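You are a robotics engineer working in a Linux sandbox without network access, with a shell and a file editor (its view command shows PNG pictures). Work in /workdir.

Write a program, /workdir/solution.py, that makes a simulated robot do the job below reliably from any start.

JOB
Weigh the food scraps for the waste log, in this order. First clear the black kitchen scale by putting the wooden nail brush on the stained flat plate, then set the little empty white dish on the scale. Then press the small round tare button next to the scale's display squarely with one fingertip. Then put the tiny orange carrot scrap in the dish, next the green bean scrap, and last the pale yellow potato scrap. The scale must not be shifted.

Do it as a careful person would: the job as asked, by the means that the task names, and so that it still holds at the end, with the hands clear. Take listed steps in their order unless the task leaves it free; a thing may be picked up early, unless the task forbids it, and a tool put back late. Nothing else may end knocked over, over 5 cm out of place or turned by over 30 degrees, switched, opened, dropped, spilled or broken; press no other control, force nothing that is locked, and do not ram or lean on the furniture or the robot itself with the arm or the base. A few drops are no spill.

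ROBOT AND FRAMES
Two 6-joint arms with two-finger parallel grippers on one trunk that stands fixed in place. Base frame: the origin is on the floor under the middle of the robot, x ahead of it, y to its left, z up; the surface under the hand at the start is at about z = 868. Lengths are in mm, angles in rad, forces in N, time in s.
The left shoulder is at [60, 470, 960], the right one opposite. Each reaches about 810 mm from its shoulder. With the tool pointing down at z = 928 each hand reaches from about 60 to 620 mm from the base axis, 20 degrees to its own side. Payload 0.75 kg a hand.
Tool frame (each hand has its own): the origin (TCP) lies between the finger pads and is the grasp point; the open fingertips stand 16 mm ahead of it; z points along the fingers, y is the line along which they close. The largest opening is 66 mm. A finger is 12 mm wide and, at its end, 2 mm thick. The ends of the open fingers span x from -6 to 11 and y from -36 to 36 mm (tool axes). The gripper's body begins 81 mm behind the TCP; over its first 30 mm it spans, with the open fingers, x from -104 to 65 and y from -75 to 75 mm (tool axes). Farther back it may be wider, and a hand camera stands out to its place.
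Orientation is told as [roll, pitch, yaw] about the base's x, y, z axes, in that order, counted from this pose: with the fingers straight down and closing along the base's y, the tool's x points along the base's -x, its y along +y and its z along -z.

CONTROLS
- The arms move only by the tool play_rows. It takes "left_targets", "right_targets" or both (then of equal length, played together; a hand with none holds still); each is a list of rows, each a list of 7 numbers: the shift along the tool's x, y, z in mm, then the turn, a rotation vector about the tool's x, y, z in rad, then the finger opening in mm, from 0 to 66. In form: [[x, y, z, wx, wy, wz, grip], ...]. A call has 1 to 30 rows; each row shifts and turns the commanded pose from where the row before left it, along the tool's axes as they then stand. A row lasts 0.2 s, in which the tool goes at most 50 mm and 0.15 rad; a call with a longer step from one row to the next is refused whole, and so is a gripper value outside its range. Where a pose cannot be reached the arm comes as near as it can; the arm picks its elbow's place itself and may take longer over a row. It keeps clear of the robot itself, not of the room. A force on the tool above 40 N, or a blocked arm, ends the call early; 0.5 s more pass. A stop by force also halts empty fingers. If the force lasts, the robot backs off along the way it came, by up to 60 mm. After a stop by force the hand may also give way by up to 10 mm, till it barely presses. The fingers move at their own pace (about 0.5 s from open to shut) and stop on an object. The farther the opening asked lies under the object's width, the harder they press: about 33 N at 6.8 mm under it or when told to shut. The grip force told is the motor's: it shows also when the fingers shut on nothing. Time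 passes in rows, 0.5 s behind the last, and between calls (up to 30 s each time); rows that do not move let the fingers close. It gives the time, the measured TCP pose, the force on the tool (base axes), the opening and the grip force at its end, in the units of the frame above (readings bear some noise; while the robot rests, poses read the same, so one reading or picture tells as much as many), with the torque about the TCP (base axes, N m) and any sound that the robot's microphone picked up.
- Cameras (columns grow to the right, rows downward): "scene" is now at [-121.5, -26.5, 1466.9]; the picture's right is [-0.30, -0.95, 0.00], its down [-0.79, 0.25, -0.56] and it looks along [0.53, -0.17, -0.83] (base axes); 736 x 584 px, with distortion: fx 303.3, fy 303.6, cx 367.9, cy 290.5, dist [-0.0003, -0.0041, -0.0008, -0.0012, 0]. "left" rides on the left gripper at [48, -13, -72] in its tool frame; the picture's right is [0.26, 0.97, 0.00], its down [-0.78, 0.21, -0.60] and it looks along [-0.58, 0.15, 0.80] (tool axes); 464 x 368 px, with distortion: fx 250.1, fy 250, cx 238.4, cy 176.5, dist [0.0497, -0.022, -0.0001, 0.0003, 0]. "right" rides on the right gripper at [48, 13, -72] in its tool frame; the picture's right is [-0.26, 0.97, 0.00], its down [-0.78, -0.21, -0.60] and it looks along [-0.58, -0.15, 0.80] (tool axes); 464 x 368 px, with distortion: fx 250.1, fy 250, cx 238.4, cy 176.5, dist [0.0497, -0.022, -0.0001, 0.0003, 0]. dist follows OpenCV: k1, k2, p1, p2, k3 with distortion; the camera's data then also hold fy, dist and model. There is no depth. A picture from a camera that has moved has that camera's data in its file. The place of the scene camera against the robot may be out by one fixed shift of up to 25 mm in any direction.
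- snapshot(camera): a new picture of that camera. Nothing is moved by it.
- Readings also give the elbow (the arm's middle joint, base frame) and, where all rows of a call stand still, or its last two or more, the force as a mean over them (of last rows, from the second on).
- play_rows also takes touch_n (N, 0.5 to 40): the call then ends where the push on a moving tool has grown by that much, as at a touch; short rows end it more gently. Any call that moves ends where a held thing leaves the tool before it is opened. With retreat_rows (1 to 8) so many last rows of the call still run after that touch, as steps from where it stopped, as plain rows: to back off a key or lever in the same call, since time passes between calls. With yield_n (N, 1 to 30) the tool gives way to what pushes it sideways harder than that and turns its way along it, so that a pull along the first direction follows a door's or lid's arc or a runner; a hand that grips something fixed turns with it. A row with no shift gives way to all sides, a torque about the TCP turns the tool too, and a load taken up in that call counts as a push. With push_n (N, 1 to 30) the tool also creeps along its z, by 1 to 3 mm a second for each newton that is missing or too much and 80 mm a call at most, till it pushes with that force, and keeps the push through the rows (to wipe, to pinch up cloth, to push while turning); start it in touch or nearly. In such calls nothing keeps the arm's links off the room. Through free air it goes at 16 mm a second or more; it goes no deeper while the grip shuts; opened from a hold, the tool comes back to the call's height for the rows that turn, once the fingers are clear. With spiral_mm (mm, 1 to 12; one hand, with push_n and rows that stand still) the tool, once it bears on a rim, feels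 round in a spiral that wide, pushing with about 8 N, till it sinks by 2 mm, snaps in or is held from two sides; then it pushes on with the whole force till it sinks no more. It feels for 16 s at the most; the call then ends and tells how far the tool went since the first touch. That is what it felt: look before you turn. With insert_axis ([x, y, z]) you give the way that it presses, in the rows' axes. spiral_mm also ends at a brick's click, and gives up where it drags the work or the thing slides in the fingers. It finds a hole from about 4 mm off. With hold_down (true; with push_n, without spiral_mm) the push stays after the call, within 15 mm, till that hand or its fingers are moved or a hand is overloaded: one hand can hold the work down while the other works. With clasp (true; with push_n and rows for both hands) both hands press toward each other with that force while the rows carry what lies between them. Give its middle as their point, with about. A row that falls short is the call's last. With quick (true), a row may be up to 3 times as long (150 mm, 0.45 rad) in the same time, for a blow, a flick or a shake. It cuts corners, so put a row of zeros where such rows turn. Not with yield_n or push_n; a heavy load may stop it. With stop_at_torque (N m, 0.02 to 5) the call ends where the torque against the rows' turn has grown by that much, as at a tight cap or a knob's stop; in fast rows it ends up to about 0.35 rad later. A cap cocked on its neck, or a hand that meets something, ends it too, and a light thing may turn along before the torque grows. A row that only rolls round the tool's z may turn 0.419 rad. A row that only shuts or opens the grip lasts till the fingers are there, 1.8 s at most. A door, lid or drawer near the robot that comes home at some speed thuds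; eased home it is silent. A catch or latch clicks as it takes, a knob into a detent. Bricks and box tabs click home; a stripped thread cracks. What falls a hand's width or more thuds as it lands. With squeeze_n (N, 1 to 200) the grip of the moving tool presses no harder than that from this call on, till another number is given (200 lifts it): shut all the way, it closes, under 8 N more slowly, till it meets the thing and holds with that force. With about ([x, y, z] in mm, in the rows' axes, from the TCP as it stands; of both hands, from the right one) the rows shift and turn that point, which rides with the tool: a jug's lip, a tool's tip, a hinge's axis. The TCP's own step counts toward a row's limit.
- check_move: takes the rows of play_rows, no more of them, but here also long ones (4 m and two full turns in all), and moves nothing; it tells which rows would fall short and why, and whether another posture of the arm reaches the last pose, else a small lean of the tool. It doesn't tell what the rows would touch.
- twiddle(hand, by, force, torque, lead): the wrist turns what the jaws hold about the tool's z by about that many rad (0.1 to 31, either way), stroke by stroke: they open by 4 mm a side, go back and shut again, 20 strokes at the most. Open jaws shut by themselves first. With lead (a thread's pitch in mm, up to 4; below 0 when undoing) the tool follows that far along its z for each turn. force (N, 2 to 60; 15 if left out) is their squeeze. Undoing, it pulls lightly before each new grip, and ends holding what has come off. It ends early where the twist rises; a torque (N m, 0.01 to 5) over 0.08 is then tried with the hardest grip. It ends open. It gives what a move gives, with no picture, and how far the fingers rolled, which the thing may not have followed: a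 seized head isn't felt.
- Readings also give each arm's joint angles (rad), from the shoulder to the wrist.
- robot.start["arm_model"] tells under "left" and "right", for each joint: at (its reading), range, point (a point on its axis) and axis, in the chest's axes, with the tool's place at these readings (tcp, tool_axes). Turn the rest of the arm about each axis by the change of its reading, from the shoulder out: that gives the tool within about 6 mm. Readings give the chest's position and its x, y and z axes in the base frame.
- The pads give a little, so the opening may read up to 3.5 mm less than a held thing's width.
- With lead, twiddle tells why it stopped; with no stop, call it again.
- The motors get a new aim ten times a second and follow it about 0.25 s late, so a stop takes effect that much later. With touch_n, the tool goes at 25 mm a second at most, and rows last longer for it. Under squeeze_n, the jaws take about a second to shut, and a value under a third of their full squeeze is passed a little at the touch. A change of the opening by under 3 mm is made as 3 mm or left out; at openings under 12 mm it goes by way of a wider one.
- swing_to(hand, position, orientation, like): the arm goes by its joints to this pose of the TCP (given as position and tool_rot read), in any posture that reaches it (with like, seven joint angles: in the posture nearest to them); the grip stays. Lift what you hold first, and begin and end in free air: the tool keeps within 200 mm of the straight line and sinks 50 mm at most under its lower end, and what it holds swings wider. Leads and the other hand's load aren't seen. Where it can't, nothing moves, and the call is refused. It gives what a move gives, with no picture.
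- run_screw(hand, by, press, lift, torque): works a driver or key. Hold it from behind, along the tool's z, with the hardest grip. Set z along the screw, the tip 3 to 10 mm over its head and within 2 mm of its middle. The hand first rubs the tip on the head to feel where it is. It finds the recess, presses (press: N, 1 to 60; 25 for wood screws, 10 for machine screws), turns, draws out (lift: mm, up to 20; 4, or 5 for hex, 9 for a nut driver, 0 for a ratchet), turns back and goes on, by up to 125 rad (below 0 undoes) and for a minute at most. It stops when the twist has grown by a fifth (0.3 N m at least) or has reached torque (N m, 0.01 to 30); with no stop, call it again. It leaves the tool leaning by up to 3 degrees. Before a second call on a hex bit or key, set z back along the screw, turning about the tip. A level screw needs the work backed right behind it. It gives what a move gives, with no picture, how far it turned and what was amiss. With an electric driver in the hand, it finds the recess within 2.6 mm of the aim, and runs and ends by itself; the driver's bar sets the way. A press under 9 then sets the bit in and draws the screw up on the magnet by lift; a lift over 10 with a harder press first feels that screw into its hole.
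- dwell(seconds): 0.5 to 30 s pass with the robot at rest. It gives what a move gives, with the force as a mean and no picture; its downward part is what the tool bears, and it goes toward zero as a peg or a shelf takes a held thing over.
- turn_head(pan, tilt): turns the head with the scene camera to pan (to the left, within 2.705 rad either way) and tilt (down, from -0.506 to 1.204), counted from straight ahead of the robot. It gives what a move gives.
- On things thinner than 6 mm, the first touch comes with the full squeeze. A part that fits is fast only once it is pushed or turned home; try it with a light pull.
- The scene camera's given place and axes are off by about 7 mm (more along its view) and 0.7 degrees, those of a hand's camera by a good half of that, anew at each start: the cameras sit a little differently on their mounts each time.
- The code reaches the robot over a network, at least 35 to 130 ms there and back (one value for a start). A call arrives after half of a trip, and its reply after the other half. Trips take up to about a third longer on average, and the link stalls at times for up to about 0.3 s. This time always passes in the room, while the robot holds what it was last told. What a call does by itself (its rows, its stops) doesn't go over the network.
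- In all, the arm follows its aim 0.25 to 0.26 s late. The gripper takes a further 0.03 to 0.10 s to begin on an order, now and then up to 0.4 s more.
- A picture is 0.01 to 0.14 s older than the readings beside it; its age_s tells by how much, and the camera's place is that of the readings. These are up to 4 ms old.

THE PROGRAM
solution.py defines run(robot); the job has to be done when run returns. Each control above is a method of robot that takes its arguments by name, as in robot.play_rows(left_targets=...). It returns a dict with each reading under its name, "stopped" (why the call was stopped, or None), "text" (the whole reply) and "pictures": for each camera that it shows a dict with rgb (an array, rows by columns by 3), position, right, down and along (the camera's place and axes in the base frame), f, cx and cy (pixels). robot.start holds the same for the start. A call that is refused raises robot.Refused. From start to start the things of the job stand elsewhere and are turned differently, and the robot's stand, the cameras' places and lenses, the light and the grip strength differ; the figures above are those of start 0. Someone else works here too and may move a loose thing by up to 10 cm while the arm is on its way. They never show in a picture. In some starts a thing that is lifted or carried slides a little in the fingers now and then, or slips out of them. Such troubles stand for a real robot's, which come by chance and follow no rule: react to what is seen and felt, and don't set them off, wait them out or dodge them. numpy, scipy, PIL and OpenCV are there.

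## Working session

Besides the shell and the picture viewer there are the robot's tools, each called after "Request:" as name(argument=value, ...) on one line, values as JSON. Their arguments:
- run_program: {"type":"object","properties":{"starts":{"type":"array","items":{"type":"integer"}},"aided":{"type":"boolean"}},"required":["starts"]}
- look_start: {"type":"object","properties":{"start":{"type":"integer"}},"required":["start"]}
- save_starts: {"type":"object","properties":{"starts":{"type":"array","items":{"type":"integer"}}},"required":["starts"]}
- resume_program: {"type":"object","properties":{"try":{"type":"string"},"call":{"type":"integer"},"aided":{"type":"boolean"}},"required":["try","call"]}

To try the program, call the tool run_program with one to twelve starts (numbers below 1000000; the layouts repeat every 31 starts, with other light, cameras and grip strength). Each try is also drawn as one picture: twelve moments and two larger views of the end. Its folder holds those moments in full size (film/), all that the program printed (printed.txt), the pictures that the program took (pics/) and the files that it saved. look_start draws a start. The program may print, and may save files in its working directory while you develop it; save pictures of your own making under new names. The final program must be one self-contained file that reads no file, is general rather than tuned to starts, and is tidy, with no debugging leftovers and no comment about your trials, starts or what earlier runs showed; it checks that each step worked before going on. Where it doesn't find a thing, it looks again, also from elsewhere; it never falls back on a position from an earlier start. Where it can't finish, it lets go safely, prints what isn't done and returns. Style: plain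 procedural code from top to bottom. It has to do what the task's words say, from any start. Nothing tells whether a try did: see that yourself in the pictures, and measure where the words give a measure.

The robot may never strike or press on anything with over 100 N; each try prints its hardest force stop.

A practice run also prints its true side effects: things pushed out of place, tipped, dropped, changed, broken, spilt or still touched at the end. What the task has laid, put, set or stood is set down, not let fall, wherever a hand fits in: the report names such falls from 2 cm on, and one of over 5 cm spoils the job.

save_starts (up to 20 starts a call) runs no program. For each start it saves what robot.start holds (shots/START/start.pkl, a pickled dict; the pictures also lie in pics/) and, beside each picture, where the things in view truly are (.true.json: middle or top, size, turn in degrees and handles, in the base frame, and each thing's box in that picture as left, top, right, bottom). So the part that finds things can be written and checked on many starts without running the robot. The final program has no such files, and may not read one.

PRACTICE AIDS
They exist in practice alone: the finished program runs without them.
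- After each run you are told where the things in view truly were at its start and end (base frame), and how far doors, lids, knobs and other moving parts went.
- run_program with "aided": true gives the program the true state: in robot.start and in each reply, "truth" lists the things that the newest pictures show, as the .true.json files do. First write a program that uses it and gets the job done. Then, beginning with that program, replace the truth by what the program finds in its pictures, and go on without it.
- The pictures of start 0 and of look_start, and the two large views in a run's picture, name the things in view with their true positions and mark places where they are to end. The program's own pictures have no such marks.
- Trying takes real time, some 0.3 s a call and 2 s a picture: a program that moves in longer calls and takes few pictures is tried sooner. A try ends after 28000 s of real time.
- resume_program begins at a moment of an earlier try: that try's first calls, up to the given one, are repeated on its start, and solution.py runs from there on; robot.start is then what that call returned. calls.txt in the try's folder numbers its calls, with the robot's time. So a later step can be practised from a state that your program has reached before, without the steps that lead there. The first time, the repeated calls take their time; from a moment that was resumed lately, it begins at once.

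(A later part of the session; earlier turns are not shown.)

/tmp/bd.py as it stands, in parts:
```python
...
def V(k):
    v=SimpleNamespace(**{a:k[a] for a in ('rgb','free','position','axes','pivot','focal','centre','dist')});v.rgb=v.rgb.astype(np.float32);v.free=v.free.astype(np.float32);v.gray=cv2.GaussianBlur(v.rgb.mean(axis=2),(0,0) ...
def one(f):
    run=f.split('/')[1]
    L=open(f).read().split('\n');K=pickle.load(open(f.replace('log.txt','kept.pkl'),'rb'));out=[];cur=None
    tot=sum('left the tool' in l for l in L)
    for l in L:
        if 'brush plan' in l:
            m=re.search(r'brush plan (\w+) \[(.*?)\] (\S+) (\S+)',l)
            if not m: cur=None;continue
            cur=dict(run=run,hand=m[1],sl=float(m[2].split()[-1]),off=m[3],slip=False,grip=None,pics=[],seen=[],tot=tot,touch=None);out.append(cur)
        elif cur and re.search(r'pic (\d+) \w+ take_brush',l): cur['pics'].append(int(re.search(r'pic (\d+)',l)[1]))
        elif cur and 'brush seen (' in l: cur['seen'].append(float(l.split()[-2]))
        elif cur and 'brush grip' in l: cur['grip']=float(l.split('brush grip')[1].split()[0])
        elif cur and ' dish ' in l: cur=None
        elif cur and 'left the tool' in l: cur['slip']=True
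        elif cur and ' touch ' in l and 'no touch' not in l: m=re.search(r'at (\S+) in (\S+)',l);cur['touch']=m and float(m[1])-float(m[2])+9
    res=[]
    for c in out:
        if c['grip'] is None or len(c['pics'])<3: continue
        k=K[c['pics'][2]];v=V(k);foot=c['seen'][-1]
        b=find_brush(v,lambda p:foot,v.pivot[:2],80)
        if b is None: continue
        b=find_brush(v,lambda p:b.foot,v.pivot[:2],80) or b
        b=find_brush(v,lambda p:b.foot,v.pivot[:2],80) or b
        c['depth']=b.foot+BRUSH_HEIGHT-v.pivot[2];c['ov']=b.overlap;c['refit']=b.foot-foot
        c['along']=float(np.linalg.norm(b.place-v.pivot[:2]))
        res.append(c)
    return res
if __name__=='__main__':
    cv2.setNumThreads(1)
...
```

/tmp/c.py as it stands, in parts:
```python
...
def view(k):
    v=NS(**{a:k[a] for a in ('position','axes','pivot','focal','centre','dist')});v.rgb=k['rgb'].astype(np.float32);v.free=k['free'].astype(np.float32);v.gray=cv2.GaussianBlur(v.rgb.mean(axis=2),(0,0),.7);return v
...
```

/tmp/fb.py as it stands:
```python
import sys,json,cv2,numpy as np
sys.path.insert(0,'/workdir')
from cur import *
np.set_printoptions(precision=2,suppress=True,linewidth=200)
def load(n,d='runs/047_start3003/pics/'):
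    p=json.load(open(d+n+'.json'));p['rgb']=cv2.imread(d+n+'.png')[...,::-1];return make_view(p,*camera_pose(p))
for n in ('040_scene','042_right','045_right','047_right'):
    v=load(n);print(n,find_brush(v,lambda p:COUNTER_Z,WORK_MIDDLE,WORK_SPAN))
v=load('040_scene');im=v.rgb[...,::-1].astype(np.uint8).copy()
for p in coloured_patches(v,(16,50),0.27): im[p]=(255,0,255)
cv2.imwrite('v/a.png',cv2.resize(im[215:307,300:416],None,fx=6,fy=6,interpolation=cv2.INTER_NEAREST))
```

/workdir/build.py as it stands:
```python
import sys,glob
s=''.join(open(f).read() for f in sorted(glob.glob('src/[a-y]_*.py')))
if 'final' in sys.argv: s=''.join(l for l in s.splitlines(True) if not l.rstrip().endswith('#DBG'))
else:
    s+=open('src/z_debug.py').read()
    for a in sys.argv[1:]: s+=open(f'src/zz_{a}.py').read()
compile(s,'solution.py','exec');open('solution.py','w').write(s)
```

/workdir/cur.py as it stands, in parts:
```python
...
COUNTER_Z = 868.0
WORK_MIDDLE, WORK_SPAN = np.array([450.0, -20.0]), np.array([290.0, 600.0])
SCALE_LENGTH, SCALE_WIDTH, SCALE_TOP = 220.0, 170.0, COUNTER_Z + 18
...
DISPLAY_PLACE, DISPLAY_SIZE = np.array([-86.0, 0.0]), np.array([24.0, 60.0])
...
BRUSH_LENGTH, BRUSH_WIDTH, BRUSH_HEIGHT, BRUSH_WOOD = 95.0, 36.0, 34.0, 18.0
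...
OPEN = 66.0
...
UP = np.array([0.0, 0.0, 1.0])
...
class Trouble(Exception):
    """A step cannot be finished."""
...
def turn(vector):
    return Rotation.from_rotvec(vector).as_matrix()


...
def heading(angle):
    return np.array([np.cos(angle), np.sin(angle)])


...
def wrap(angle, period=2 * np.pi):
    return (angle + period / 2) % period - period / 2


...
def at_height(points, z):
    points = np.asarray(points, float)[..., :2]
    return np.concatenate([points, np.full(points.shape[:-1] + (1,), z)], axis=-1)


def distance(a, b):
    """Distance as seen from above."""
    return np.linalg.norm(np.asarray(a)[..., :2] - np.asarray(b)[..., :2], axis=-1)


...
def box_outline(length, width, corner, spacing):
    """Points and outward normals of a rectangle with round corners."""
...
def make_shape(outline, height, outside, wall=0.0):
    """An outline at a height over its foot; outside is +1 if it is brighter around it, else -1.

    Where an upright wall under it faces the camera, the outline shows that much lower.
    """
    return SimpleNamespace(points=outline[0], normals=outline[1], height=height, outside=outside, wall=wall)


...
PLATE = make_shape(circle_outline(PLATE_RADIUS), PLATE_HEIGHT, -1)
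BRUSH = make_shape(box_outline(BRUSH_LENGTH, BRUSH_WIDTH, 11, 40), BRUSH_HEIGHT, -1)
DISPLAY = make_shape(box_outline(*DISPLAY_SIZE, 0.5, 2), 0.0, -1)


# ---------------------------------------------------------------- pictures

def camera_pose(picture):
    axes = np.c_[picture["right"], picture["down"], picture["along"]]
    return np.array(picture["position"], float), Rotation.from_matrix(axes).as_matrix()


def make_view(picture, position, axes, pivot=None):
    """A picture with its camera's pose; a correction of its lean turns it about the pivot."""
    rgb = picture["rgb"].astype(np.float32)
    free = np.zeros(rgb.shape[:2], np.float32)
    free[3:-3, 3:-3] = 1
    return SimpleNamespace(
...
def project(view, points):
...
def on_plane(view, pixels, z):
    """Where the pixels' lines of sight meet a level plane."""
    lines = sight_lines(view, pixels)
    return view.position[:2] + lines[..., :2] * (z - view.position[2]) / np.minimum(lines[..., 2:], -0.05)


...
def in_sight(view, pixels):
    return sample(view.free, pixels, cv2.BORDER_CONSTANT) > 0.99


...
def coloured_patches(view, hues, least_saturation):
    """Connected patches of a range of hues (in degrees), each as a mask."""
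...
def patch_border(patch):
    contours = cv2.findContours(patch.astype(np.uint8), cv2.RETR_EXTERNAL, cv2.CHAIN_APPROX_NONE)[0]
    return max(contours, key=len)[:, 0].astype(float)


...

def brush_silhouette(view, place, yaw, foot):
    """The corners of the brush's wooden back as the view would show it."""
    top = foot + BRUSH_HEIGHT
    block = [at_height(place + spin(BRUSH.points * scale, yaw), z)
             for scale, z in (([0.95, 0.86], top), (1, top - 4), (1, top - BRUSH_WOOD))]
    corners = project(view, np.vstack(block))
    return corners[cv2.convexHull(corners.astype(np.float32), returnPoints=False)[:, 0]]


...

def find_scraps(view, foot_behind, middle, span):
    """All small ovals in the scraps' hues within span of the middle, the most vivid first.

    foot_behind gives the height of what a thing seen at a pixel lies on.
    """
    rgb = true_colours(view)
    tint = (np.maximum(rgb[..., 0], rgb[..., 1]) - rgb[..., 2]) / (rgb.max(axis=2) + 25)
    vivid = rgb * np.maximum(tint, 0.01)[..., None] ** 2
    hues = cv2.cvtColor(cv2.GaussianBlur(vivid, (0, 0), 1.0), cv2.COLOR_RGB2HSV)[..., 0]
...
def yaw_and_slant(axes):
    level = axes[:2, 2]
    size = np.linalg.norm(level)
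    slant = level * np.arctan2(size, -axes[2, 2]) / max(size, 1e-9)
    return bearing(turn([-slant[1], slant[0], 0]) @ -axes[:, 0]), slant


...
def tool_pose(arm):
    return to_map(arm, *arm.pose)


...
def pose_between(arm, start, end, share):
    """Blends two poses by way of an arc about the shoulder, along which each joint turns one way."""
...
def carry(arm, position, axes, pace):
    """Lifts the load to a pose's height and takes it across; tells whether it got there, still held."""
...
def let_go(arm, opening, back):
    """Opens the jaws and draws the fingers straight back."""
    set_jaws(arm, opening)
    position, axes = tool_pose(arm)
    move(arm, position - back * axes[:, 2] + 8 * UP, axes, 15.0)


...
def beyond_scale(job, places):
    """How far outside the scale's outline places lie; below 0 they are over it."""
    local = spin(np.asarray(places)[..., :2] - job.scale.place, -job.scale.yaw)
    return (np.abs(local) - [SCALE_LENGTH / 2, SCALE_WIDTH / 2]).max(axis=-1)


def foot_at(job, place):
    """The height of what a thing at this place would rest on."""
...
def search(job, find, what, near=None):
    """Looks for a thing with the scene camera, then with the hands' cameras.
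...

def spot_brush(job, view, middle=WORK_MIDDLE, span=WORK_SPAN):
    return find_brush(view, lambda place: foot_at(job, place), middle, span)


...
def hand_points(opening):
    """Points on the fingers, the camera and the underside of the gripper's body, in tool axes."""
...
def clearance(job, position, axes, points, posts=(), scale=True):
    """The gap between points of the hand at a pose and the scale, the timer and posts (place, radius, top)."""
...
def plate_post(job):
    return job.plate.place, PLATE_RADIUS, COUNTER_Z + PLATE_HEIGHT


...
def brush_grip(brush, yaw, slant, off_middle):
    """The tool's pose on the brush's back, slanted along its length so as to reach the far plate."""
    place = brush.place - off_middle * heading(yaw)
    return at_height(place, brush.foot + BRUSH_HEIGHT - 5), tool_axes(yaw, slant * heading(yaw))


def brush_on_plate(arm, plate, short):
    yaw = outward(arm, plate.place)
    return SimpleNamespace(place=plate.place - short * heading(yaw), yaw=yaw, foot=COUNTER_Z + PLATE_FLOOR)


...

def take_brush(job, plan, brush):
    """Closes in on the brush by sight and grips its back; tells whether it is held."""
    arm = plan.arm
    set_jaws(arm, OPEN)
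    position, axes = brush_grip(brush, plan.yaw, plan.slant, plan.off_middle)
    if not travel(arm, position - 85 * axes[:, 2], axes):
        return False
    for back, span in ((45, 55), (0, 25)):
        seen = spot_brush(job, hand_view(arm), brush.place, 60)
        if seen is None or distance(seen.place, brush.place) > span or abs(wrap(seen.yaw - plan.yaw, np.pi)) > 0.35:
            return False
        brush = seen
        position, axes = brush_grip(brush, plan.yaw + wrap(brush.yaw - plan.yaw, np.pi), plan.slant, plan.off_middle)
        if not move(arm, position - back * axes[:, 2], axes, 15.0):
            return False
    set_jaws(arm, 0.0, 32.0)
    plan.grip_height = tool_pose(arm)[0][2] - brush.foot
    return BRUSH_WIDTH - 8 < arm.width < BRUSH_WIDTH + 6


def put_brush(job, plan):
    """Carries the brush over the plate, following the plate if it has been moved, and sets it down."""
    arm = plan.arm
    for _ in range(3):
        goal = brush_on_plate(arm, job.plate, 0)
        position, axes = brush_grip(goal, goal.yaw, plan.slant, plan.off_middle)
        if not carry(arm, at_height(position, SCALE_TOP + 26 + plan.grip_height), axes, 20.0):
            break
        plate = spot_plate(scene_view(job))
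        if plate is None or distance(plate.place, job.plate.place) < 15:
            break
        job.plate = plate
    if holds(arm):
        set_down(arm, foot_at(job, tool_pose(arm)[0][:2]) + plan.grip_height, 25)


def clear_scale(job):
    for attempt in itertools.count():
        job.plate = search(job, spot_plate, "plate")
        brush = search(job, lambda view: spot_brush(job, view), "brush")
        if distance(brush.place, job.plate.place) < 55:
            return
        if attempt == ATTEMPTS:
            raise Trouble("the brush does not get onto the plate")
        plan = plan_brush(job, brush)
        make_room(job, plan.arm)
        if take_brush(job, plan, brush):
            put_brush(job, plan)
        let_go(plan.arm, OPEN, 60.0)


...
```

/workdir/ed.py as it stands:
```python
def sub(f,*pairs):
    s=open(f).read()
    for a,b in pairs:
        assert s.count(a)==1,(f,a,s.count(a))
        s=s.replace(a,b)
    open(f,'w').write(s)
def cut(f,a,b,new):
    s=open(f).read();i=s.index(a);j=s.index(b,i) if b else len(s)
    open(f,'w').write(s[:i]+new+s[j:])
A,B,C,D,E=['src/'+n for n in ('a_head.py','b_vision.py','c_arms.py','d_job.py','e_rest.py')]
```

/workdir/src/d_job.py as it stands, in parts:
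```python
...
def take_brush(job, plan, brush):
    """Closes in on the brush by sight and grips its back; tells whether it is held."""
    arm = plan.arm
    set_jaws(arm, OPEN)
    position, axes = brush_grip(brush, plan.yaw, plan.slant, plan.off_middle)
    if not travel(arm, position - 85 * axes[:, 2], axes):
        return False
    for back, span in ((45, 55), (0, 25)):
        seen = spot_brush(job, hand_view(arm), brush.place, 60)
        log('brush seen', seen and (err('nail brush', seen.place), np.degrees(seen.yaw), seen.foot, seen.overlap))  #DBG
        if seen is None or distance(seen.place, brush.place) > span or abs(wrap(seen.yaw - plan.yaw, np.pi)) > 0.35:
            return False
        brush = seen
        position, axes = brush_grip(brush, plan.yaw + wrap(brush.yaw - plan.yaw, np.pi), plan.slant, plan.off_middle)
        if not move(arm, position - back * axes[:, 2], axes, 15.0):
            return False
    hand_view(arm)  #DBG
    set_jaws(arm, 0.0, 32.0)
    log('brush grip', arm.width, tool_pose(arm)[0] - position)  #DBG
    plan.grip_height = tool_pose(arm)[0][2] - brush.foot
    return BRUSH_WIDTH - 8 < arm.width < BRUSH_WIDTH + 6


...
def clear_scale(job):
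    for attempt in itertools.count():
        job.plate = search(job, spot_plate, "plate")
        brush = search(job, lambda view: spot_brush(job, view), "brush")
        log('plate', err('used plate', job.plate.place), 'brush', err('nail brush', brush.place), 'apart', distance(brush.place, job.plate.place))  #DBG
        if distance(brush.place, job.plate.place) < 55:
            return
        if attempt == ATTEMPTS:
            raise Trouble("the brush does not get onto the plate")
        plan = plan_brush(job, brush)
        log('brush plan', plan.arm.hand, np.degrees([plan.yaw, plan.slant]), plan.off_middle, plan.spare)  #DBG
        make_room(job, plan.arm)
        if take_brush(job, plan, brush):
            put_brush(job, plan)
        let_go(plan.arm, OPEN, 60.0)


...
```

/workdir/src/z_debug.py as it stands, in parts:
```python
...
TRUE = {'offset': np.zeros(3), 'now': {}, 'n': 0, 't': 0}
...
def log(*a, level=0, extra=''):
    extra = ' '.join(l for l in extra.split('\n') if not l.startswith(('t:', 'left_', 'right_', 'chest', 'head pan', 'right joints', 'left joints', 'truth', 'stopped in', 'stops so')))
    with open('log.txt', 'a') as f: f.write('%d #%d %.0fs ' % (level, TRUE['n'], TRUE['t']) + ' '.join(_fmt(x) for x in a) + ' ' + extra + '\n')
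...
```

View /workdir/v/a.png

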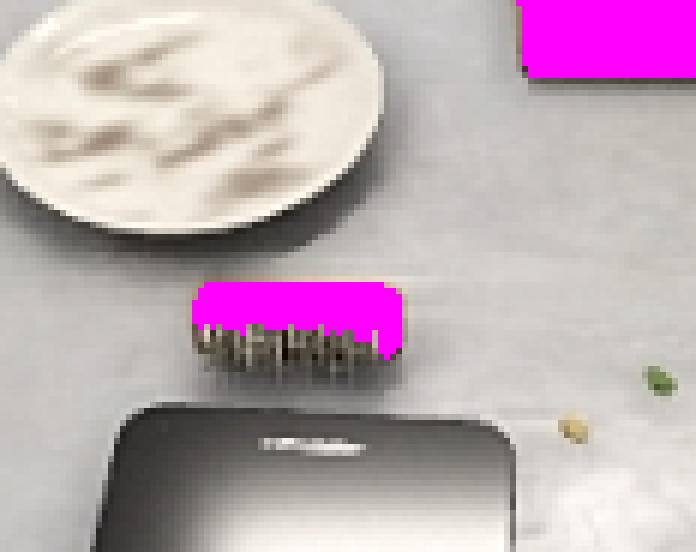

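```bash
cd /workdir && cat > /tmp/e4.py <<'EOF'
from ed import *
sub(A,('''BRUSH = make_shape(box_outline(BRUSH_LENGTH, BRUSH_WIDTH, 11, 40), BRUSH_HEIGHT, -1)
''',''),
('''DISPLAY = make_shape(box_outline(*DISPLAY_SIZE, 0.5, 2), 0.0, -1)
''','''DISPLAY = make_shape(box_outline(*DISPLAY_SIZE, 0.5, 2), 0.0, -1)


def brush_back(roll, hidden=0.0):
    """The corners of the brush's wooden back, rolled about its length, without what is hidden below a height."""
    outline = box_outline(BRUSH_LENGTH, BRUSH_WIDTH, 11, 40)[0]
    corners = np.vstack([at_height(outline * scale, BRUSH_HEIGHT / 2 - depth)
                         for scale, depth in (([0.95, 0.86], 0), (1, 4), (1, BRUSH_WOOD))]) @ turn([roll, 0, 0]).T
    return np.c_[corners[:, 0], corners[:, 1] - corners[:, 1].mean(),
                 np.maximum(corners[:, 2] + BRUSH_HEIGHT / 2, hidden)]


# The brush stands on its bristles. After a slip it may lie on a side, perhaps behind its bristles, or on its back.
BRUSH_LIES = [brush_back(0.0), brush_back(np.pi / 2), brush_back(np.pi / 2, 28.0), brush_back(np.pi)]
'''))
cut(B,'def brush_silhouette','def find_scraps','''def brush_silhouette(view, lie, x, y, yaw, foot):
    """The corners of the brush's wooden back as the view would show it."""
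    corners = project(view, lie @ turn(yaw * UP).T + [x, y, foot])
    return corners[cv2.convexHull(corners.astype(np.float32), returnPoints=False)[:, 0]]


def fit_brush(view, patch, border, lie, place, yaw, foot):
    """Fits the brush, lying in one way, to a patch's border; None if they do not match."""
    pixel = np.linalg.norm(at_height(place, foot + lie[:, 2].mean()) - view.position) / view.focal[0]

    def misses(v):
        hull = brush_silhouette(view, lie, *v)
        edges = np.roll(hull, -1, axis=0) - hull
        normals = np.c_[edges[:, 1], -edges[:, 0]] / (np.linalg.norm(edges, axis=1, keepdims=True) + 1e-9)
        return np.r_[(border @ normals.T - (hull * normals).sum(axis=1)).max(axis=1) * pixel, [v[3] - foot] * 4]

    best = least_squares(misses, [*place, yaw, foot], loss="soft_l1", x_scale=[1, 1, 0.03, 1], max_nfev=40).x
    hull = np.round(brush_silhouette(view, lie, *best)).astype(np.int32)
    body = cv2.fillConvexPoly(np.zeros(patch.shape, np.uint8), hull, 1) > 0
    overlap = (body & patch).sum() / ((body & (view.free > 0)) | patch).sum()
    if overlap < 0.62 or (body & patch).sum() < 0.45 * cv2.contourArea(hull) or abs(best[3] - foot) > 22:
        return None
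    return SimpleNamespace(place=best[:2], yaw=best[2], foot=best[3], overlap=overlap, upright=lie is BRUSH_LIES[0])


def find_brush(view, foot_at, middle, span):
    """The wood-coloured patch that is most like the brush, or None; foot_at gives what it would lie on."""
    clear = SimpleNamespace(free=cv2.erode(view.free, np.ones((3, 3))))
    fits = []
    for patch, lie in itertools.product(coloured_patches(view, (16, 50), 0.27), BRUSH_LIES):
        border = patch_border(patch)
        foot = foot_at(on_plane(view, border.mean(axis=0), SCALE_TOP + BRUSH_HEIGHT))
        level = foot + lie[:, 2].mean()
        _, sides, angle = cv2.minAreaRect(on_plane(view, border, level).astype(np.float32))
        place = on_plane(view, border.mean(axis=0), level)
        border = border[in_sight(clear, border)]
        if (np.abs(place - middle) < span).all() and 55 < max(sides) < 400 and len(border) >= 30:
            yaw = np.radians(angle) + (np.pi / 2 if sides[1] > sides[0] else 0)
            fits.append(fit_brush(view, patch, border, lie, place, yaw, foot))
    return max(filter(None, fits), key=lambda fit: fit.overlap + 0.06 * fit.upright, default=None)


''')
sub(D,('''seen.foot, seen.overlap))  #DBG''','''seen.foot, seen.overlap, seen.upright))  #DBG'''))
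EOF
PYTHONPATH=.:$PYTHONPATH python3 /tmp/e4.py && python3 build.py final && cp solution.py cur.py && awk 'length>120' solution.py; python3 /tmp/fb.py
cat > /tmp/b2.py <<'EOF'
import pickle,sys,cv2,glob,numpy as np,re,time
sys.path.insert(0,'/workdir');sys.path.insert(0,'/tmp')
import cur,final_v5
from cur import *
from bd import V
from multiprocessing import Pool
np.set_printoptions(precision=1,suppress=True,linewidth=200)
def one(f):
    out=[];K=pickle.load(open(f,'rb'))
    m=re.search(r'scale \[(.*?)\] (\S+)',open(f.replace('kept.pkl','log.txt')).read())
    if not m: return []
    job=SimpleNamespace(scale=SimpleNamespace(place=np.array(m[1].split(),float),yaw=np.radians(float(m[2]))),plate=None)
    S=[i for i,k in enumerate(K) if k['cam']=='scene' and k['fn']=='search']
    T=[i for i,k in enumerate(K) if k['fn']=='take_brush']
    for i in S[1:2]+S[3:4]+S[-1:]+T[:2]:
        k=K[i]
        if 'nail brush' not in k['truth']: continue
        v=V(k);place=np.array(k['truth']['nail brush']['centre'][:2])-k['offset'][:2]
        job.plate=SimpleNamespace(place=np.array(k['truth']['used plate']['centre'][:2])-k['offset'][:2])
        a=(place,60) if k['cam']!='scene' else ()
        o=final_v5.spot_brush(job,v,*a);t=time.process_time();n=cur.spot_brush(job,v,*a);t=time.process_time()-t
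        out.append((f.split('/')[1],i,k['cam'],o,n,place,t))
    return out
if __name__=='__main__':
    cv2.setNumThreads(1)
    R=sum(Pool(2).map(one,sorted(glob.glob('runs/02[3-9]*/kept.pkl')+glob.glob('runs/04[0-6]*/kept.pkl'))),[])
    print(len(R),sum(r[3] is None for r in R),sum(r[4] is None for r in R),np.mean([r[-1] for r in R]))
    for run,i,cam,o,n,p,t in R:
        if o is None or n is None or not n.upright or np.linalg.norm(o.place-n.place)>1.5 or abs(o.foot-n.foot)>1: print(run,i,cam,o and (o.place-p,round(o.foot,1),round(o.overlap,2)),n and (n.place-p,round(n.foot,1),round(n.overlap,2),n.upright))
EOF
python3 /tmp/b2.py | sed 's/np.float64//g;s/array//g'
```

```text
040_scene namespace(place=array([431.28,  51.81]), yaw=np.float64(1.493653307420059), foot=np.float64(867.5858196366513), overlap=np.float64(0.8047138047138047), upright=False)
042_right namespace(place=array([ 651.59, -392.32]), yaw=np.float64(2.620076945551739), foot=np.float64(867.9426828374031), overlap=np.float64(0.7089715536105032), upright=False)
045_right namespace(place=array([ 629.92, -406.28]), yaw=np.float64(2.561978595335392), foot=np.float64(868.1811445641755), overlap=np.float64(0.8008088978766431), upright=False)
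047_right namespace(place=array([ 624.38, -424.3 ]), yaw=np.float64(2.0257377732062793), foot=np.float64(874.4141515916938), overlap=np.float64(0.6770078283560452), upright=True)
375 6 2 0.18031216286666668
023_start19 5 left None None
025_start36 6 left None (([ -4.2, -16.5]), (905.6), (0.99), False)
025_start38 67 scene (([ 7.7, -1. ]), (873.4), (0.89)) (([25.2, -3.2]), (873.8), (0.96), False)
025_start42 4 scene (([14.4,  1.9]), (882.6), (0.86)) (([18.3,  2. ]), (885.9), (0.95), False)
027_start32 11 scene None (([-18.6,   9.6]), (874.2), (0.73), False)
027_start32 118 scene None (([-18.1,  10.3]), (874.2), (0.73), False)
027_start34 6 left None None
028_start59 5 left None (([ 1.4, -0.1]), (903.0), (0.99), False)
```

```bash
cd /workdir && cat > /tmp/b3.py <<'EOF'
import pickle,sys,cv2,numpy as np
T=[]
for run,i in (('025_start36',6),('028_start59',5),('023_start19',5),('025_start38',67),('025_start42',4),('027_start32',11)):
    k=pickle.load(open(f'runs/{run}/kept.pkl','rb'))[i];im=k['rgb'][...,::-1]
    t=k['truth']['nail brush'];print(run,t.get('centre'),t.get('tilt'),t.get('box'))
    if k['cam']=='scene':
        b=t['box'];x,y=int((b[0]+b[2])/2),int((b[1]+b[3])/2);im=cv2.resize(im[y-46:y+46,x-58:x+58],(464,368),interpolation=cv2.INTER_CUBIC)
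    T.append(im)
cv2.imwrite('v/a.png',np.vstack([np.hstack(T[:3]),np.hstack(T[3:])]))
EOF
python3 /tmp/b3.py; grep -h "brush" runs/025_start36/log.txt runs/028_start59/log.txt | grep -v "moved\|pic\|END" | cut -c1-120
```

```text
025_start36 [250.0, 33.0, 903.0] 0 None
028_start59 [265.0, 96.0, 903.0] 0 None
023_start19 [267.0, 70.0, 903.0] 0 None
025_start38 [651.0, -118.0, 891.0] 0 None
0 #16 37s plate e[ 7.8 -3.7] brush e[5.8 2.2] apart 257.19 
0 #16 37s brush plan left [-85.  35.] 4 11.67 
0 #18 44s brush seen (e[-4.3 -2. ] 97.81 887.55 0.96) 
0 #20 47s brush seen None 
0 #25 56s plate e[ 7.6 -3.8] brush e[5.8 3.5] apart 335.40 
0 #25 56s brush plan left [-94.8  35. ] 4 11.75 
0 #27 64s brush seen (e[-3.4 -1.7] 88.29 886.40 0.96) 
0 #29 66s brush seen (e[-3.9 -2.1] 88.52 886.31 0.97) 
0 #32 70s brush grip 34.90 [-1.2  0.6 -2.1] 
0 #49 97s plate e[ 7.9 -3.8] brush e[ 4.  -2.5] apart 9.65 
0 #16 37s plate e[5.7 0.1] brush e[7.4 2.9] apart 265.53 
0 #16 37s brush plan left [-90.4  35. ] 4 8.97 
0 #18 45s brush seen None 
0 #22 54s plate e[4.9 0.2] brush e[7.6 4.6] apart 347.40 
0 #22 54s brush plan left [-100.8   35. ] 4 9.66 
0 #24 61s brush seen (e[ 0.1 -3.1] 80.44 888.40 0.97) 
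0 #26 64s brush seen (e[-0.3 -2.5] 80.57 888.85 0.97) 
0 #29 68s brush grip 35.10 [-1.5 -0.5 -1. ] 
0 #49 96s plate e[4.6 0.5] brush e[4.4 0.5] apart 1.23 
0 #262 364s plate e[3.8 0.1] brush e[3.9 0.9] apart 2.06 Traceback (most recent call last):
  File "/tmp/b3.py", line 7, in <module>
    b=t['box'];x,y=int((b[0]+b[2])/2),int((b[1]+b[3])/2);im=cv2.resize(im[y-46:y+46,x-58:x+58],(464,368),interpolation=cv2.INTER_CUBIC)
      ~^^^^^^^
KeyError: 'box'
```

View /workdir/v/a.png

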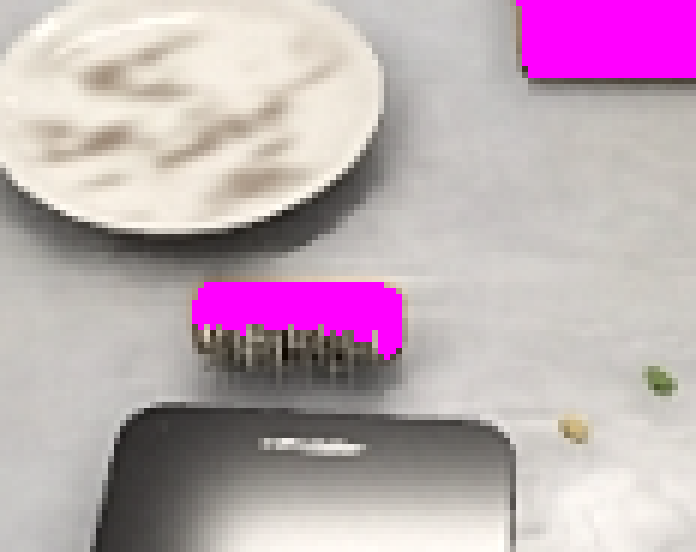

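```bash
cd /workdir && cat > /tmp/e5.py <<'EOF'
from ed import *
sub(A,('''# The brush stands on its bristles. After a slip it may lie on a side, perhaps behind its bristles, or on its back.
BRUSH_LIES = [brush_back(0.0), brush_back(np.pi / 2), brush_back(np.pi / 2, 28.0), brush_back(np.pi)]
''','''# The brush stands on its bristles. After a slip it may lie on a side, and they may hide its lower part.
BRUSH_LIES = [brush_back(0.0), brush_back(np.pi / 2), brush_back(np.pi / 2, 28.0)]
'''))
sub(B,('''    return SimpleNamespace(place=best[:2], yaw=best[2], foot=best[3], overlap=overlap, upright=lie is BRUSH_LIES[0])
''','''    return SimpleNamespace(place=best[:2], yaw=best[2], foot=max(best[3], COUNTER_Z - 7), overlap=overlap,
                           upright=lie is BRUSH_LIES[0])
'''),('0.06 * fit.upright','0.12 * fit.upright'))
sub(D,('''def clear_scale(job):
    for attempt in itertools.count():
        job.plate = search(job, spot_plate, "plate")
        brush = search(job, lambda view: spot_brush(job, view), "brush")
''','''def clear_scale(job):
    left_at = None
    for attempt in itertools.count():
        job.plate = search(job, spot_plate, "plate")
        middle = (job.scale.place + job.plate.place) / 2
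        brush = search(job, lambda view: spot_brush(job, view, middle, 260), "brush", left_at)
'''),
('''            put_brush(job, plan)
        let_go(plan.arm, OPEN, 60.0)
''','''            put_brush(job, plan)
        left_at = tool_pose(plan.arm)[0][:2]
        let_go(plan.arm, OPEN, 60.0)
'''),
('def spot_brush(job, view, middle=WORK_MIDDLE, span=WORK_SPAN):','def spot_brush(job, view, middle, span):'),
('''        position, axes = brush_grip(brush, plan.yaw + wrap(brush.yaw - plan.yaw, np.pi), plan.slant, plan.off_middle)
''','''        position, axes = brush_grip(brush, plan.yaw + wrap(brush.yaw - plan.yaw, np.pi), plan.slant, plan.off_middle)
        if brush.foot < SCALE_TOP - 8 and clearance(job, position, axes, hand_points(OPEN), [plate_post(job)]) < 3:
            position += 8 * UP
'''),
('return BRUSH_WIDTH - 8 < arm.width < BRUSH_WIDTH + 6','return BRUSH_WOOD - 4 < arm.width < BRUSH_WIDTH + 6'))
open('src/zz_drop.py','w').write('''
_put_brush = put_brush
_DROPS = [0, 1]
def put_brush(job, plan):
    if not _DROPS: return _put_brush(job, plan)
    k = _DROPS.pop(0)
    rng = np.random.default_rng(int(job.scale.place[0] * 100) + k)
    arm = plan.arm
    goal = brush_on_plate(arm, job.plate, 0)
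    position, axes = brush_grip(goal, goal.yaw, plan.slant, plan.off_middle)
    end = at_height(position, SCALE_TOP + 26 + plan.grip_height), axes
    start = at_height(tool_pose(arm)[0], end[0][2]), tool_pose(arm)[1]
    path = [pose_between(arm, start, end, s) for s in np.linspace(0, 1, 150)]
    mid = lambda p: (p[0] + plan.off_middle * at_height(heading(yaw_and_slant(p[1])[0]), 0))[:2]
    if k == 0: r = rng.uniform(0, 12); pose = min(path, key=lambda p: abs(beyond_scale(job, mid(p)) - r))
    else: r = rng.uniform(88, 108); pose = min(path, key=lambda p: abs(distance(mid(p), job.plate.place) - r))
    carry(arm, *pose, 20.0); log('INJECT', k, r)
_search = search
def search(job, find, what, near=None):
    r = _search(job, find, what, near)
    if what == 'brush': log('tie EDGE truth', TRUE['now'].get('nail brush'), r.upright, r.overlap)
    return r
def centre_dish(job):
    raise Trouble('test ends')
''')
EOF
PYTHONPATH=.:$PYTHONPATH python3 /tmp/e5.py && python3 build.py final && cp solution.py cur.py && awk 'length>120' solution.py; python3 build.py drop
```

```text
(no output)
```

Request:
run_program(starts=[3003,3001,3006,3007,3009], aided=true)

```text
start 3003: the program ran to its end; ended at 115 s after 55 calls; force stops 0; side effects: none; picture: runs/048_start3003/film.png
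truly, at the start (base frame, mm): nail brush middle [300.0, 41.0, 903.0], turned -94.0 degrees; used plate middle [597.0, 110.0, 878.0], turned -60.0 degrees; tablet dish middle [311.0, 342.0, 883.0], turned -79.0 degrees; kitchen scale pan top [300.0, 41.0, 886.0], turned -94.0 degrees; kitchen scale tare button middle [193.0, -7.0, 887.0], slid to -0.0 (shut 0.0, open 2.0); carrot scrap middle [420.0, -186.0, 871.0], turned -108.0 degrees; bean scrap middle [421.0, -116.0, 871.0], turned 38.0 degrees; potato scrap middle [394.0, -76.0, 871.0], turned -152.0 degrees; kitchen scale middle [282.0, 42.0, 877.0], turned -94.0 degrees; dial middle [290.0, -216.0, 916.0], turned to 0.0 degrees (shut 0.0, open 355.0); kitchen timer middle [290.0, -216.0, 885.0], turned -90.0 degrees
truly, at the end (base frame, mm): nail brush middle [503.0, 74.0, 886.0], turned -102.0 degrees; used plate middle [646.0, 83.0, 878.0], turned -62.0 degrees; tablet dish middle [311.0, 342.0, 883.0], turned -79.0 degrees; kitchen scale pan top [300.0, 41.0, 886.0], turned -94.0 degrees; kitchen scale tare button middle [193.0, -7.0, 887.0], slid to -0.0 (shut 0.0, open 2.0); carrot scrap middle [420.0, -186.0, 871.0], turned -108.0 degrees; bean scrap middle [421.0, -116.0, 871.0], turned 38.0 degrees; kitchen scale middle [282.0, 42.0, 877.0], turned -94.0 degrees; dial middle [290.0, -216.0, 916.0], turned to 0.0 degrees (shut 0.0, open 355.0); kitchen timer middle [290.0, -216.0, 885.0], turned -90.0 degrees
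truly, parts that move: kitchen scale tare button slides from 0 (shut) to 2 (open) mm: -0 at the start, -0 to -0 on the way, -0 at the end; dial turns from 0 (shut) to 355 (open) degrees: 0 at the start, 0 to 0 on the way, 0 at the end; top bench drawer unit drawer slides from 0 (shut) to 475 (open) mm: 0 at the start, 0 to 0 on the way, 0 at the end; second bench drawer unit drawer slides from 0 (shut) to 475 (open) mm: 0 at the start, 0 to 0 on the way, 0 at the end; red stop button slides from 0 (shut) to 4 (open) mm: -0 at the start, -0 to -0 on the way, -0 at the end; green wash button slides from 0 (shut) to 4 (open) mm: -0 at the start, -0 to -0 on the way, -0 at the end
Stopped: the brush or the plate is out of reach. Not done: brush on the plate, dish on the scale, tare, carrot scrap in the dish, bean scrap in the dish, potato scrap in the dish, last check.

start 3001: the program ran to its end; ended at 191 s after 83 calls; force stops 0; side effects: none; picture: runs/048_start3001/film.png
truly, at the start (base frame, mm): nail brush middle [395.0, -25.0, 903.0], turned -90.0 degrees; used plate middle [649.0, 67.0, 878.0], turned 67.0 degrees; tablet dish middle [400.0, 282.0, 883.0], turned 113.0 degrees; kitchen scale pan top [395.0, -25.0, 886.0], turned -90.0 degrees; kitchen scale tare button middle [291.0, -80.0, 887.0], slid to -0.0 (shut 0.0, open 2.0); carrot scrap middle [455.0, -277.0, 871.0], turned -160.0 degrees; bean scrap middle [427.0, -239.0, 871.0], turned -39.0 degrees; potato scrap middle [484.0, -200.0, 871.0], turned 79.0 degrees; kitchen scale middle [377.0, -25.0, 877.0], turned -90.0 degrees; dial middle [340.0, -294.0, 916.0], turned to 0.0 degrees (shut 0.0, open 355.0); kitchen timer middle [340.0, -294.0, 885.0], turned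 -90.0 degrees
truly, at the end (base frame, mm): nail brush middle [509.0, -5.0, 885.0], turned -86.0 degrees; used plate middle [649.0, 67.0, 878.0], turned 67.0 degrees; tablet dish middle [400.0, 282.0, 883.0], turned 113.0 degrees; kitchen scale pan top [395.0, -25.0, 886.0], turned -90.0 degrees; kitchen scale tare button middle [291.0, -80.0, 887.0], slid to -0.0 (shut 0.0, open 2.0); carrot scrap middle [455.0, -277.0, 871.0], turned -160.0 degrees; bean scrap middle [427.0, -239.0, 871.0], turned -39.0 degrees; potato scrap middle [484.0, -200.0, 871.0], turned 79.0 degrees; kitchen scale middle [377.0, -25.0, 877.0], turned -90.0 degrees; dial middle [340.0, -294.0, 916.0], turned to 0.0 degrees (shut 0.0, open 355.0); kitchen timer middle [340.0, -294.0, 885.0], turned -90.0 degrees
truly, parts that move: kitchen scale tare button slides from 0 (shut) to 2 (open) mm: -0 at the start, -0 to -0 on the way, -0 at the end; dial turns from 0 (shut) to 355 (open) degrees: 0 at the start, 0 to 0 on the way, 0 at the end; top bench drawer unit drawer slides from 0 (shut) to 475 (open) mm: 0 at the start, 0 to 0 on the way, 0 at the end; second bench drawer unit drawer slides from 0 (shut) to 475 (open) mm: 0 at the start, 0 to 0 on the way, 0 at the end; red stop button slides from 0 (shut) to 4 (open) mm: -0 at the start, -0 to -0 on the way, -0 at the end
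Stopped: the brush does not get onto the plate. Not done: brush on the plate, dish on the scale, tare, carrot scrap in the dish, bean scrap in the dish, potato scrap in the dish, last check.

start 3006: the program ran to its end; ended at 167 s after 91 calls; force stops 0; side effects: none; picture: runs/048_start3006/film.png
truly, at the start (base frame, mm): nail brush middle [320.0, -8.0, 903.0], turned -76.0 degrees; used plate middle [550.0, 23.0, 878.0], turned 3.0 degrees; tablet dish middle [325.0, 232.0, 883.0], turned 42.0 degrees; kitchen scale pan top [320.0, -8.0, 886.0], turned -76.0 degrees; kitchen scale tare button middle [232.0, -86.0, 887.0], slid to -0.0 (shut 0.0, open 2.0); carrot scrap middle [298.0, -179.0, 871.0], turned -161.0 degrees; bean scrap middle [464.0, -237.0, 871.0], turned 2.0 degrees; potato scrap middle [318.0, -142.0, 871.0], turned 85.0 degrees; kitchen scale middle [303.0, -12.0, 877.0], turned -76.0 degrees; dial middle [261.0, -280.0, 916.0], turned to 0.0 degrees (shut 0.0, open 355.0); kitchen timer middle [261.0, -280.0, 885.0], turned -90.0 degrees; top bench drawer unit drawer middle [468.0, 200.0, 744.0], slid to 0.0 (shut 0.0, open 475.0)
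truly, at the end (base frame, mm): nail brush middle [560.0, 21.0, 892.0], turned -41.0 degrees; used plate middle [558.0, 26.0, 878.0], turned 4.0 degrees; tablet dish middle [325.0, 232.0, 883.0], turned 42.0 degrees; kitchen scale pan top [321.0, -8.0, 886.0], turned -76.0 degrees; kitchen scale tare button middle [232.0, -86.0, 887.0], slid to -0.0 (shut 0.0, open 2.0); carrot scrap middle [298.0, -179.0, 871.0], turned -161.0 degrees; kitchen scale middle [303.0, -12.0, 877.0], turned -76.0 degrees; dial middle [261.0, -280.0, 916.0], turned to 0.0 degrees (shut 0.0, open 355.0); kitchen timer middle [261.0, -280.0, 885.0], turned -90.0 degrees
truly, parts that move: kitchen scale tare button slides from 0 (shut) to 2 (open) mm: -0 at the start, -0 to -0 on the way, -0 at the end; dial turns from 0 (shut) to 355 (open) degrees: 0 at the start, 0 to 0 on the way, 0 at the end; top bench drawer unit drawer slides from 0 (shut) to 475 (open) mm: 0 at the start, 0 to 0 on the way, 0 at the end; second bench drawer unit drawer slides from 0 (shut) to 475 (open) mm: 0 at the start, 0 to 0 on the way, 0 at the end; red stop button slides from 0 (shut) to 4 (open) mm: -0 at the start, -0 to -0 on the way, -0 at the end; green wash button slides from 0 (shut) to 4 (open) mm: -0 at the start, -0 to -0 on the way, -0 at the end; belt switch turns from 0 (shut) to 50 (open) degrees: 0 at the start, 0 to 0 on the way, 0 at the end
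Stopped: test ends. Not done: dish on the scale, tare, carrot scrap in the dish, bean scrap in the dish, potato scrap in the dish, last check.

start 3007: the program ran to its end; ended at 119 s after 60 calls; force stops 0; side effects: none; picture: runs/048_start3007/film.png
truly, at the start (base frame, mm): nail brush middle [342.0, -137.0, 903.0], turned -86.0 degrees; used plate middle [640.0, -128.0, 878.0], turned 53.0 degrees; tablet dish middle [407.0, 52.0, 883.0], turned -166.0 degrees; kitchen scale pan top [342.0, -137.0, 886.0], turned -86.0 degrees; kitchen scale tare button middle [242.0, -199.0, 887.0], slid to -0.0 (shut 0.0, open 2.0); carrot scrap middle [324.0, -388.0, 871.0], turned 53.0 degrees; bean scrap middle [388.0, -303.0, 871.0], turned 76.0 degrees; potato scrap middle [405.0, -484.0, 871.0], turned 180.0 degrees; kitchen scale middle [324.0, -138.0, 877.0], turned -86.0 degrees; dial middle [290.0, -454.0, 916.0], turned to 0.0 degrees (shut 0.0, open 355.0); kitchen timer middle [290.0, -454.0, 885.0], turned -90.0 degrees
truly, at the end (base frame, mm): nail brush middle [562.0, -122.0, 903.0], turned -122.0 degrees; used plate middle [640.0, -128.0, 878.0], turned 53.0 degrees; tablet dish middle [407.0, 52.0, 883.0], turned -166.0 degrees; kitchen scale pan top [342.0, -137.0, 886.0], turned -86.0 degrees; kitchen scale tare button middle [242.0, -199.0, 887.0], slid to -0.0 (shut 0.0, open 2.0); carrot scrap middle [324.0, -388.0, 871.0], turned 53.0 degrees; bean scrap middle [388.0, -303.0, 871.0], turned 76.0 degrees; potato scrap middle [405.0, -484.0, 871.0], turned 180.0 degrees; kitchen scale middle [324.0, -138.0, 877.0], turned -86.0 degrees; dial middle [290.0, -454.0, 916.0], turned to 0.0 degrees (shut 0.0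, open 355.0); kitchen timer middle [290.0, -454.0, 885.0], turned -90.0 degrees
truly, parts that move: kitchen scale tare button slides from 0 (shut) to 2 (open) mm: -0 at the start, -0 to -0 on the way, -0 at the end; dial turns from 0 (shut) to 355 (open) degrees: 0 at the start, 0 to 0 on the way, 0 at the end; top bench drawer unit drawer slides from 0 (shut) to 475 (open) mm: 0 at the start, 0 to 0 on the way, 0 at the end; second bench drawer unit drawer slides from 0 (shut) to 475 (open) mm: 0 at the start, 0 to 0 on the way, 0 at the end; red stop button slides from 0 (shut) to 4 (open) mm: -0 at the start, -0 to -0 on the way, -0 at the end
Stopped: test ends. Not done: dish on the scale, tare, carrot scrap in the dish, bean scrap in the dish, potato scrap in the dish, last check.

start 3009: the program ran to its end; ended at 238 s after 143 calls; force stops 0; side effects: none; picture: runs/048_start3009/film.png
truly, at the start (base frame, mm): nail brush middle [379.0, -49.0, 903.0], turned -101.0 degrees; used plate middle [645.0, -64.0, 878.0], turned -177.0 degrees; tablet dish middle [408.0, 195.0, 883.0], turned -35.0 degrees; kitchen scale pan top [379.0, -49.0, 886.0], turned -101.0 degrees; kitchen scale tare button middle [266.0, -82.0, 887.0], slid to -0.0 (shut 0.0, open 2.0); carrot scrap middle [393.0, -317.0, 871.0], turned -114.0 degrees; bean scrap middle [291.0, -293.0, 871.0], turned 118.0 degrees; potato scrap middle [448.0, -238.0, 871.0], turned -76.0 degrees; kitchen scale middle [361.0, -45.0, 877.0], turned -101.0 degrees; dial middle [290.0, -371.0, 916.0], turned to 0.0 degrees (shut 0.0, open 355.0); kitchen timer middle [290.0, -371.0, 885.0], turned -90.0 degrees; top bench drawer unit drawer middle [468.0, 150.0,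 744.0], slid to 0.0 (shut 0.0, open 475.0)
truly, at the end (base frame, mm): nail brush middle [633.0, -71.0, 893.0], turned -144.0 degrees; used plate middle [658.0, -63.0, 878.0], turned 172.0 degrees; tablet dish middle [408.0, 195.0, 883.0], turned -35.0 degrees; kitchen scale pan top [379.0, -49.0, 886.0], turned -101.0 degrees; kitchen scale tare button middle [266.0, -82.0, 887.0], slid to -0.0 (shut 0.0, open 2.0); carrot scrap middle [393.0, -317.0, 871.0], turned -114.0 degrees; bean scrap middle [291.0, -293.0, 871.0], turned 118.0 degrees; potato scrap middle [448.0, -238.0, 871.0], turned -76.0 degrees; kitchen scale middle [361.0, -45.0, 877.0], turned -101.0 degrees; dial middle [290.0, -371.0, 916.0], turned to 0.0 degrees (shut 0.0, open 355.0); kitchen timer middle [290.0, -371.0, 885.0], turned -90.0 degrees
truly, parts that move: kitchen scale tare button slides from 0 (shut) to 2 (open) mm: -0 at the start, -0 to -0 on the way, -0 at the end; dial turns from 0 (shut) to 355 (open) degrees: 0 at the start, 0 to 0 on the way, 0 at the end; top bench drawer unit drawer slides from 0 (shut) to 475 (open) mm: 0 at the start, 0 to 0 on the way, 0 at the end; second bench drawer unit drawer slides from 0 (shut) to 475 (open) mm: 0 at the start, 0 to 0 on the way, 0 at the end; red stop button slides from 0 (shut) to 4 (open) mm: -0 at the start, -0 to -0 on the way, -0 at the end; green wash button slides from 0 (shut) to 4 (open) mm: -0 at the start, -0 to -0 on the way, -0 at the end; belt switch turns from 0 (shut) to 50 (open) degrees: 0 at the start, 0 to 0 on the way, 0 at the end
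Stopped: test ends. Not done: dish on the scale, tare, carrot scrap in the dish, bean scrap in the dish, potato scrap in the dish, last check.
```

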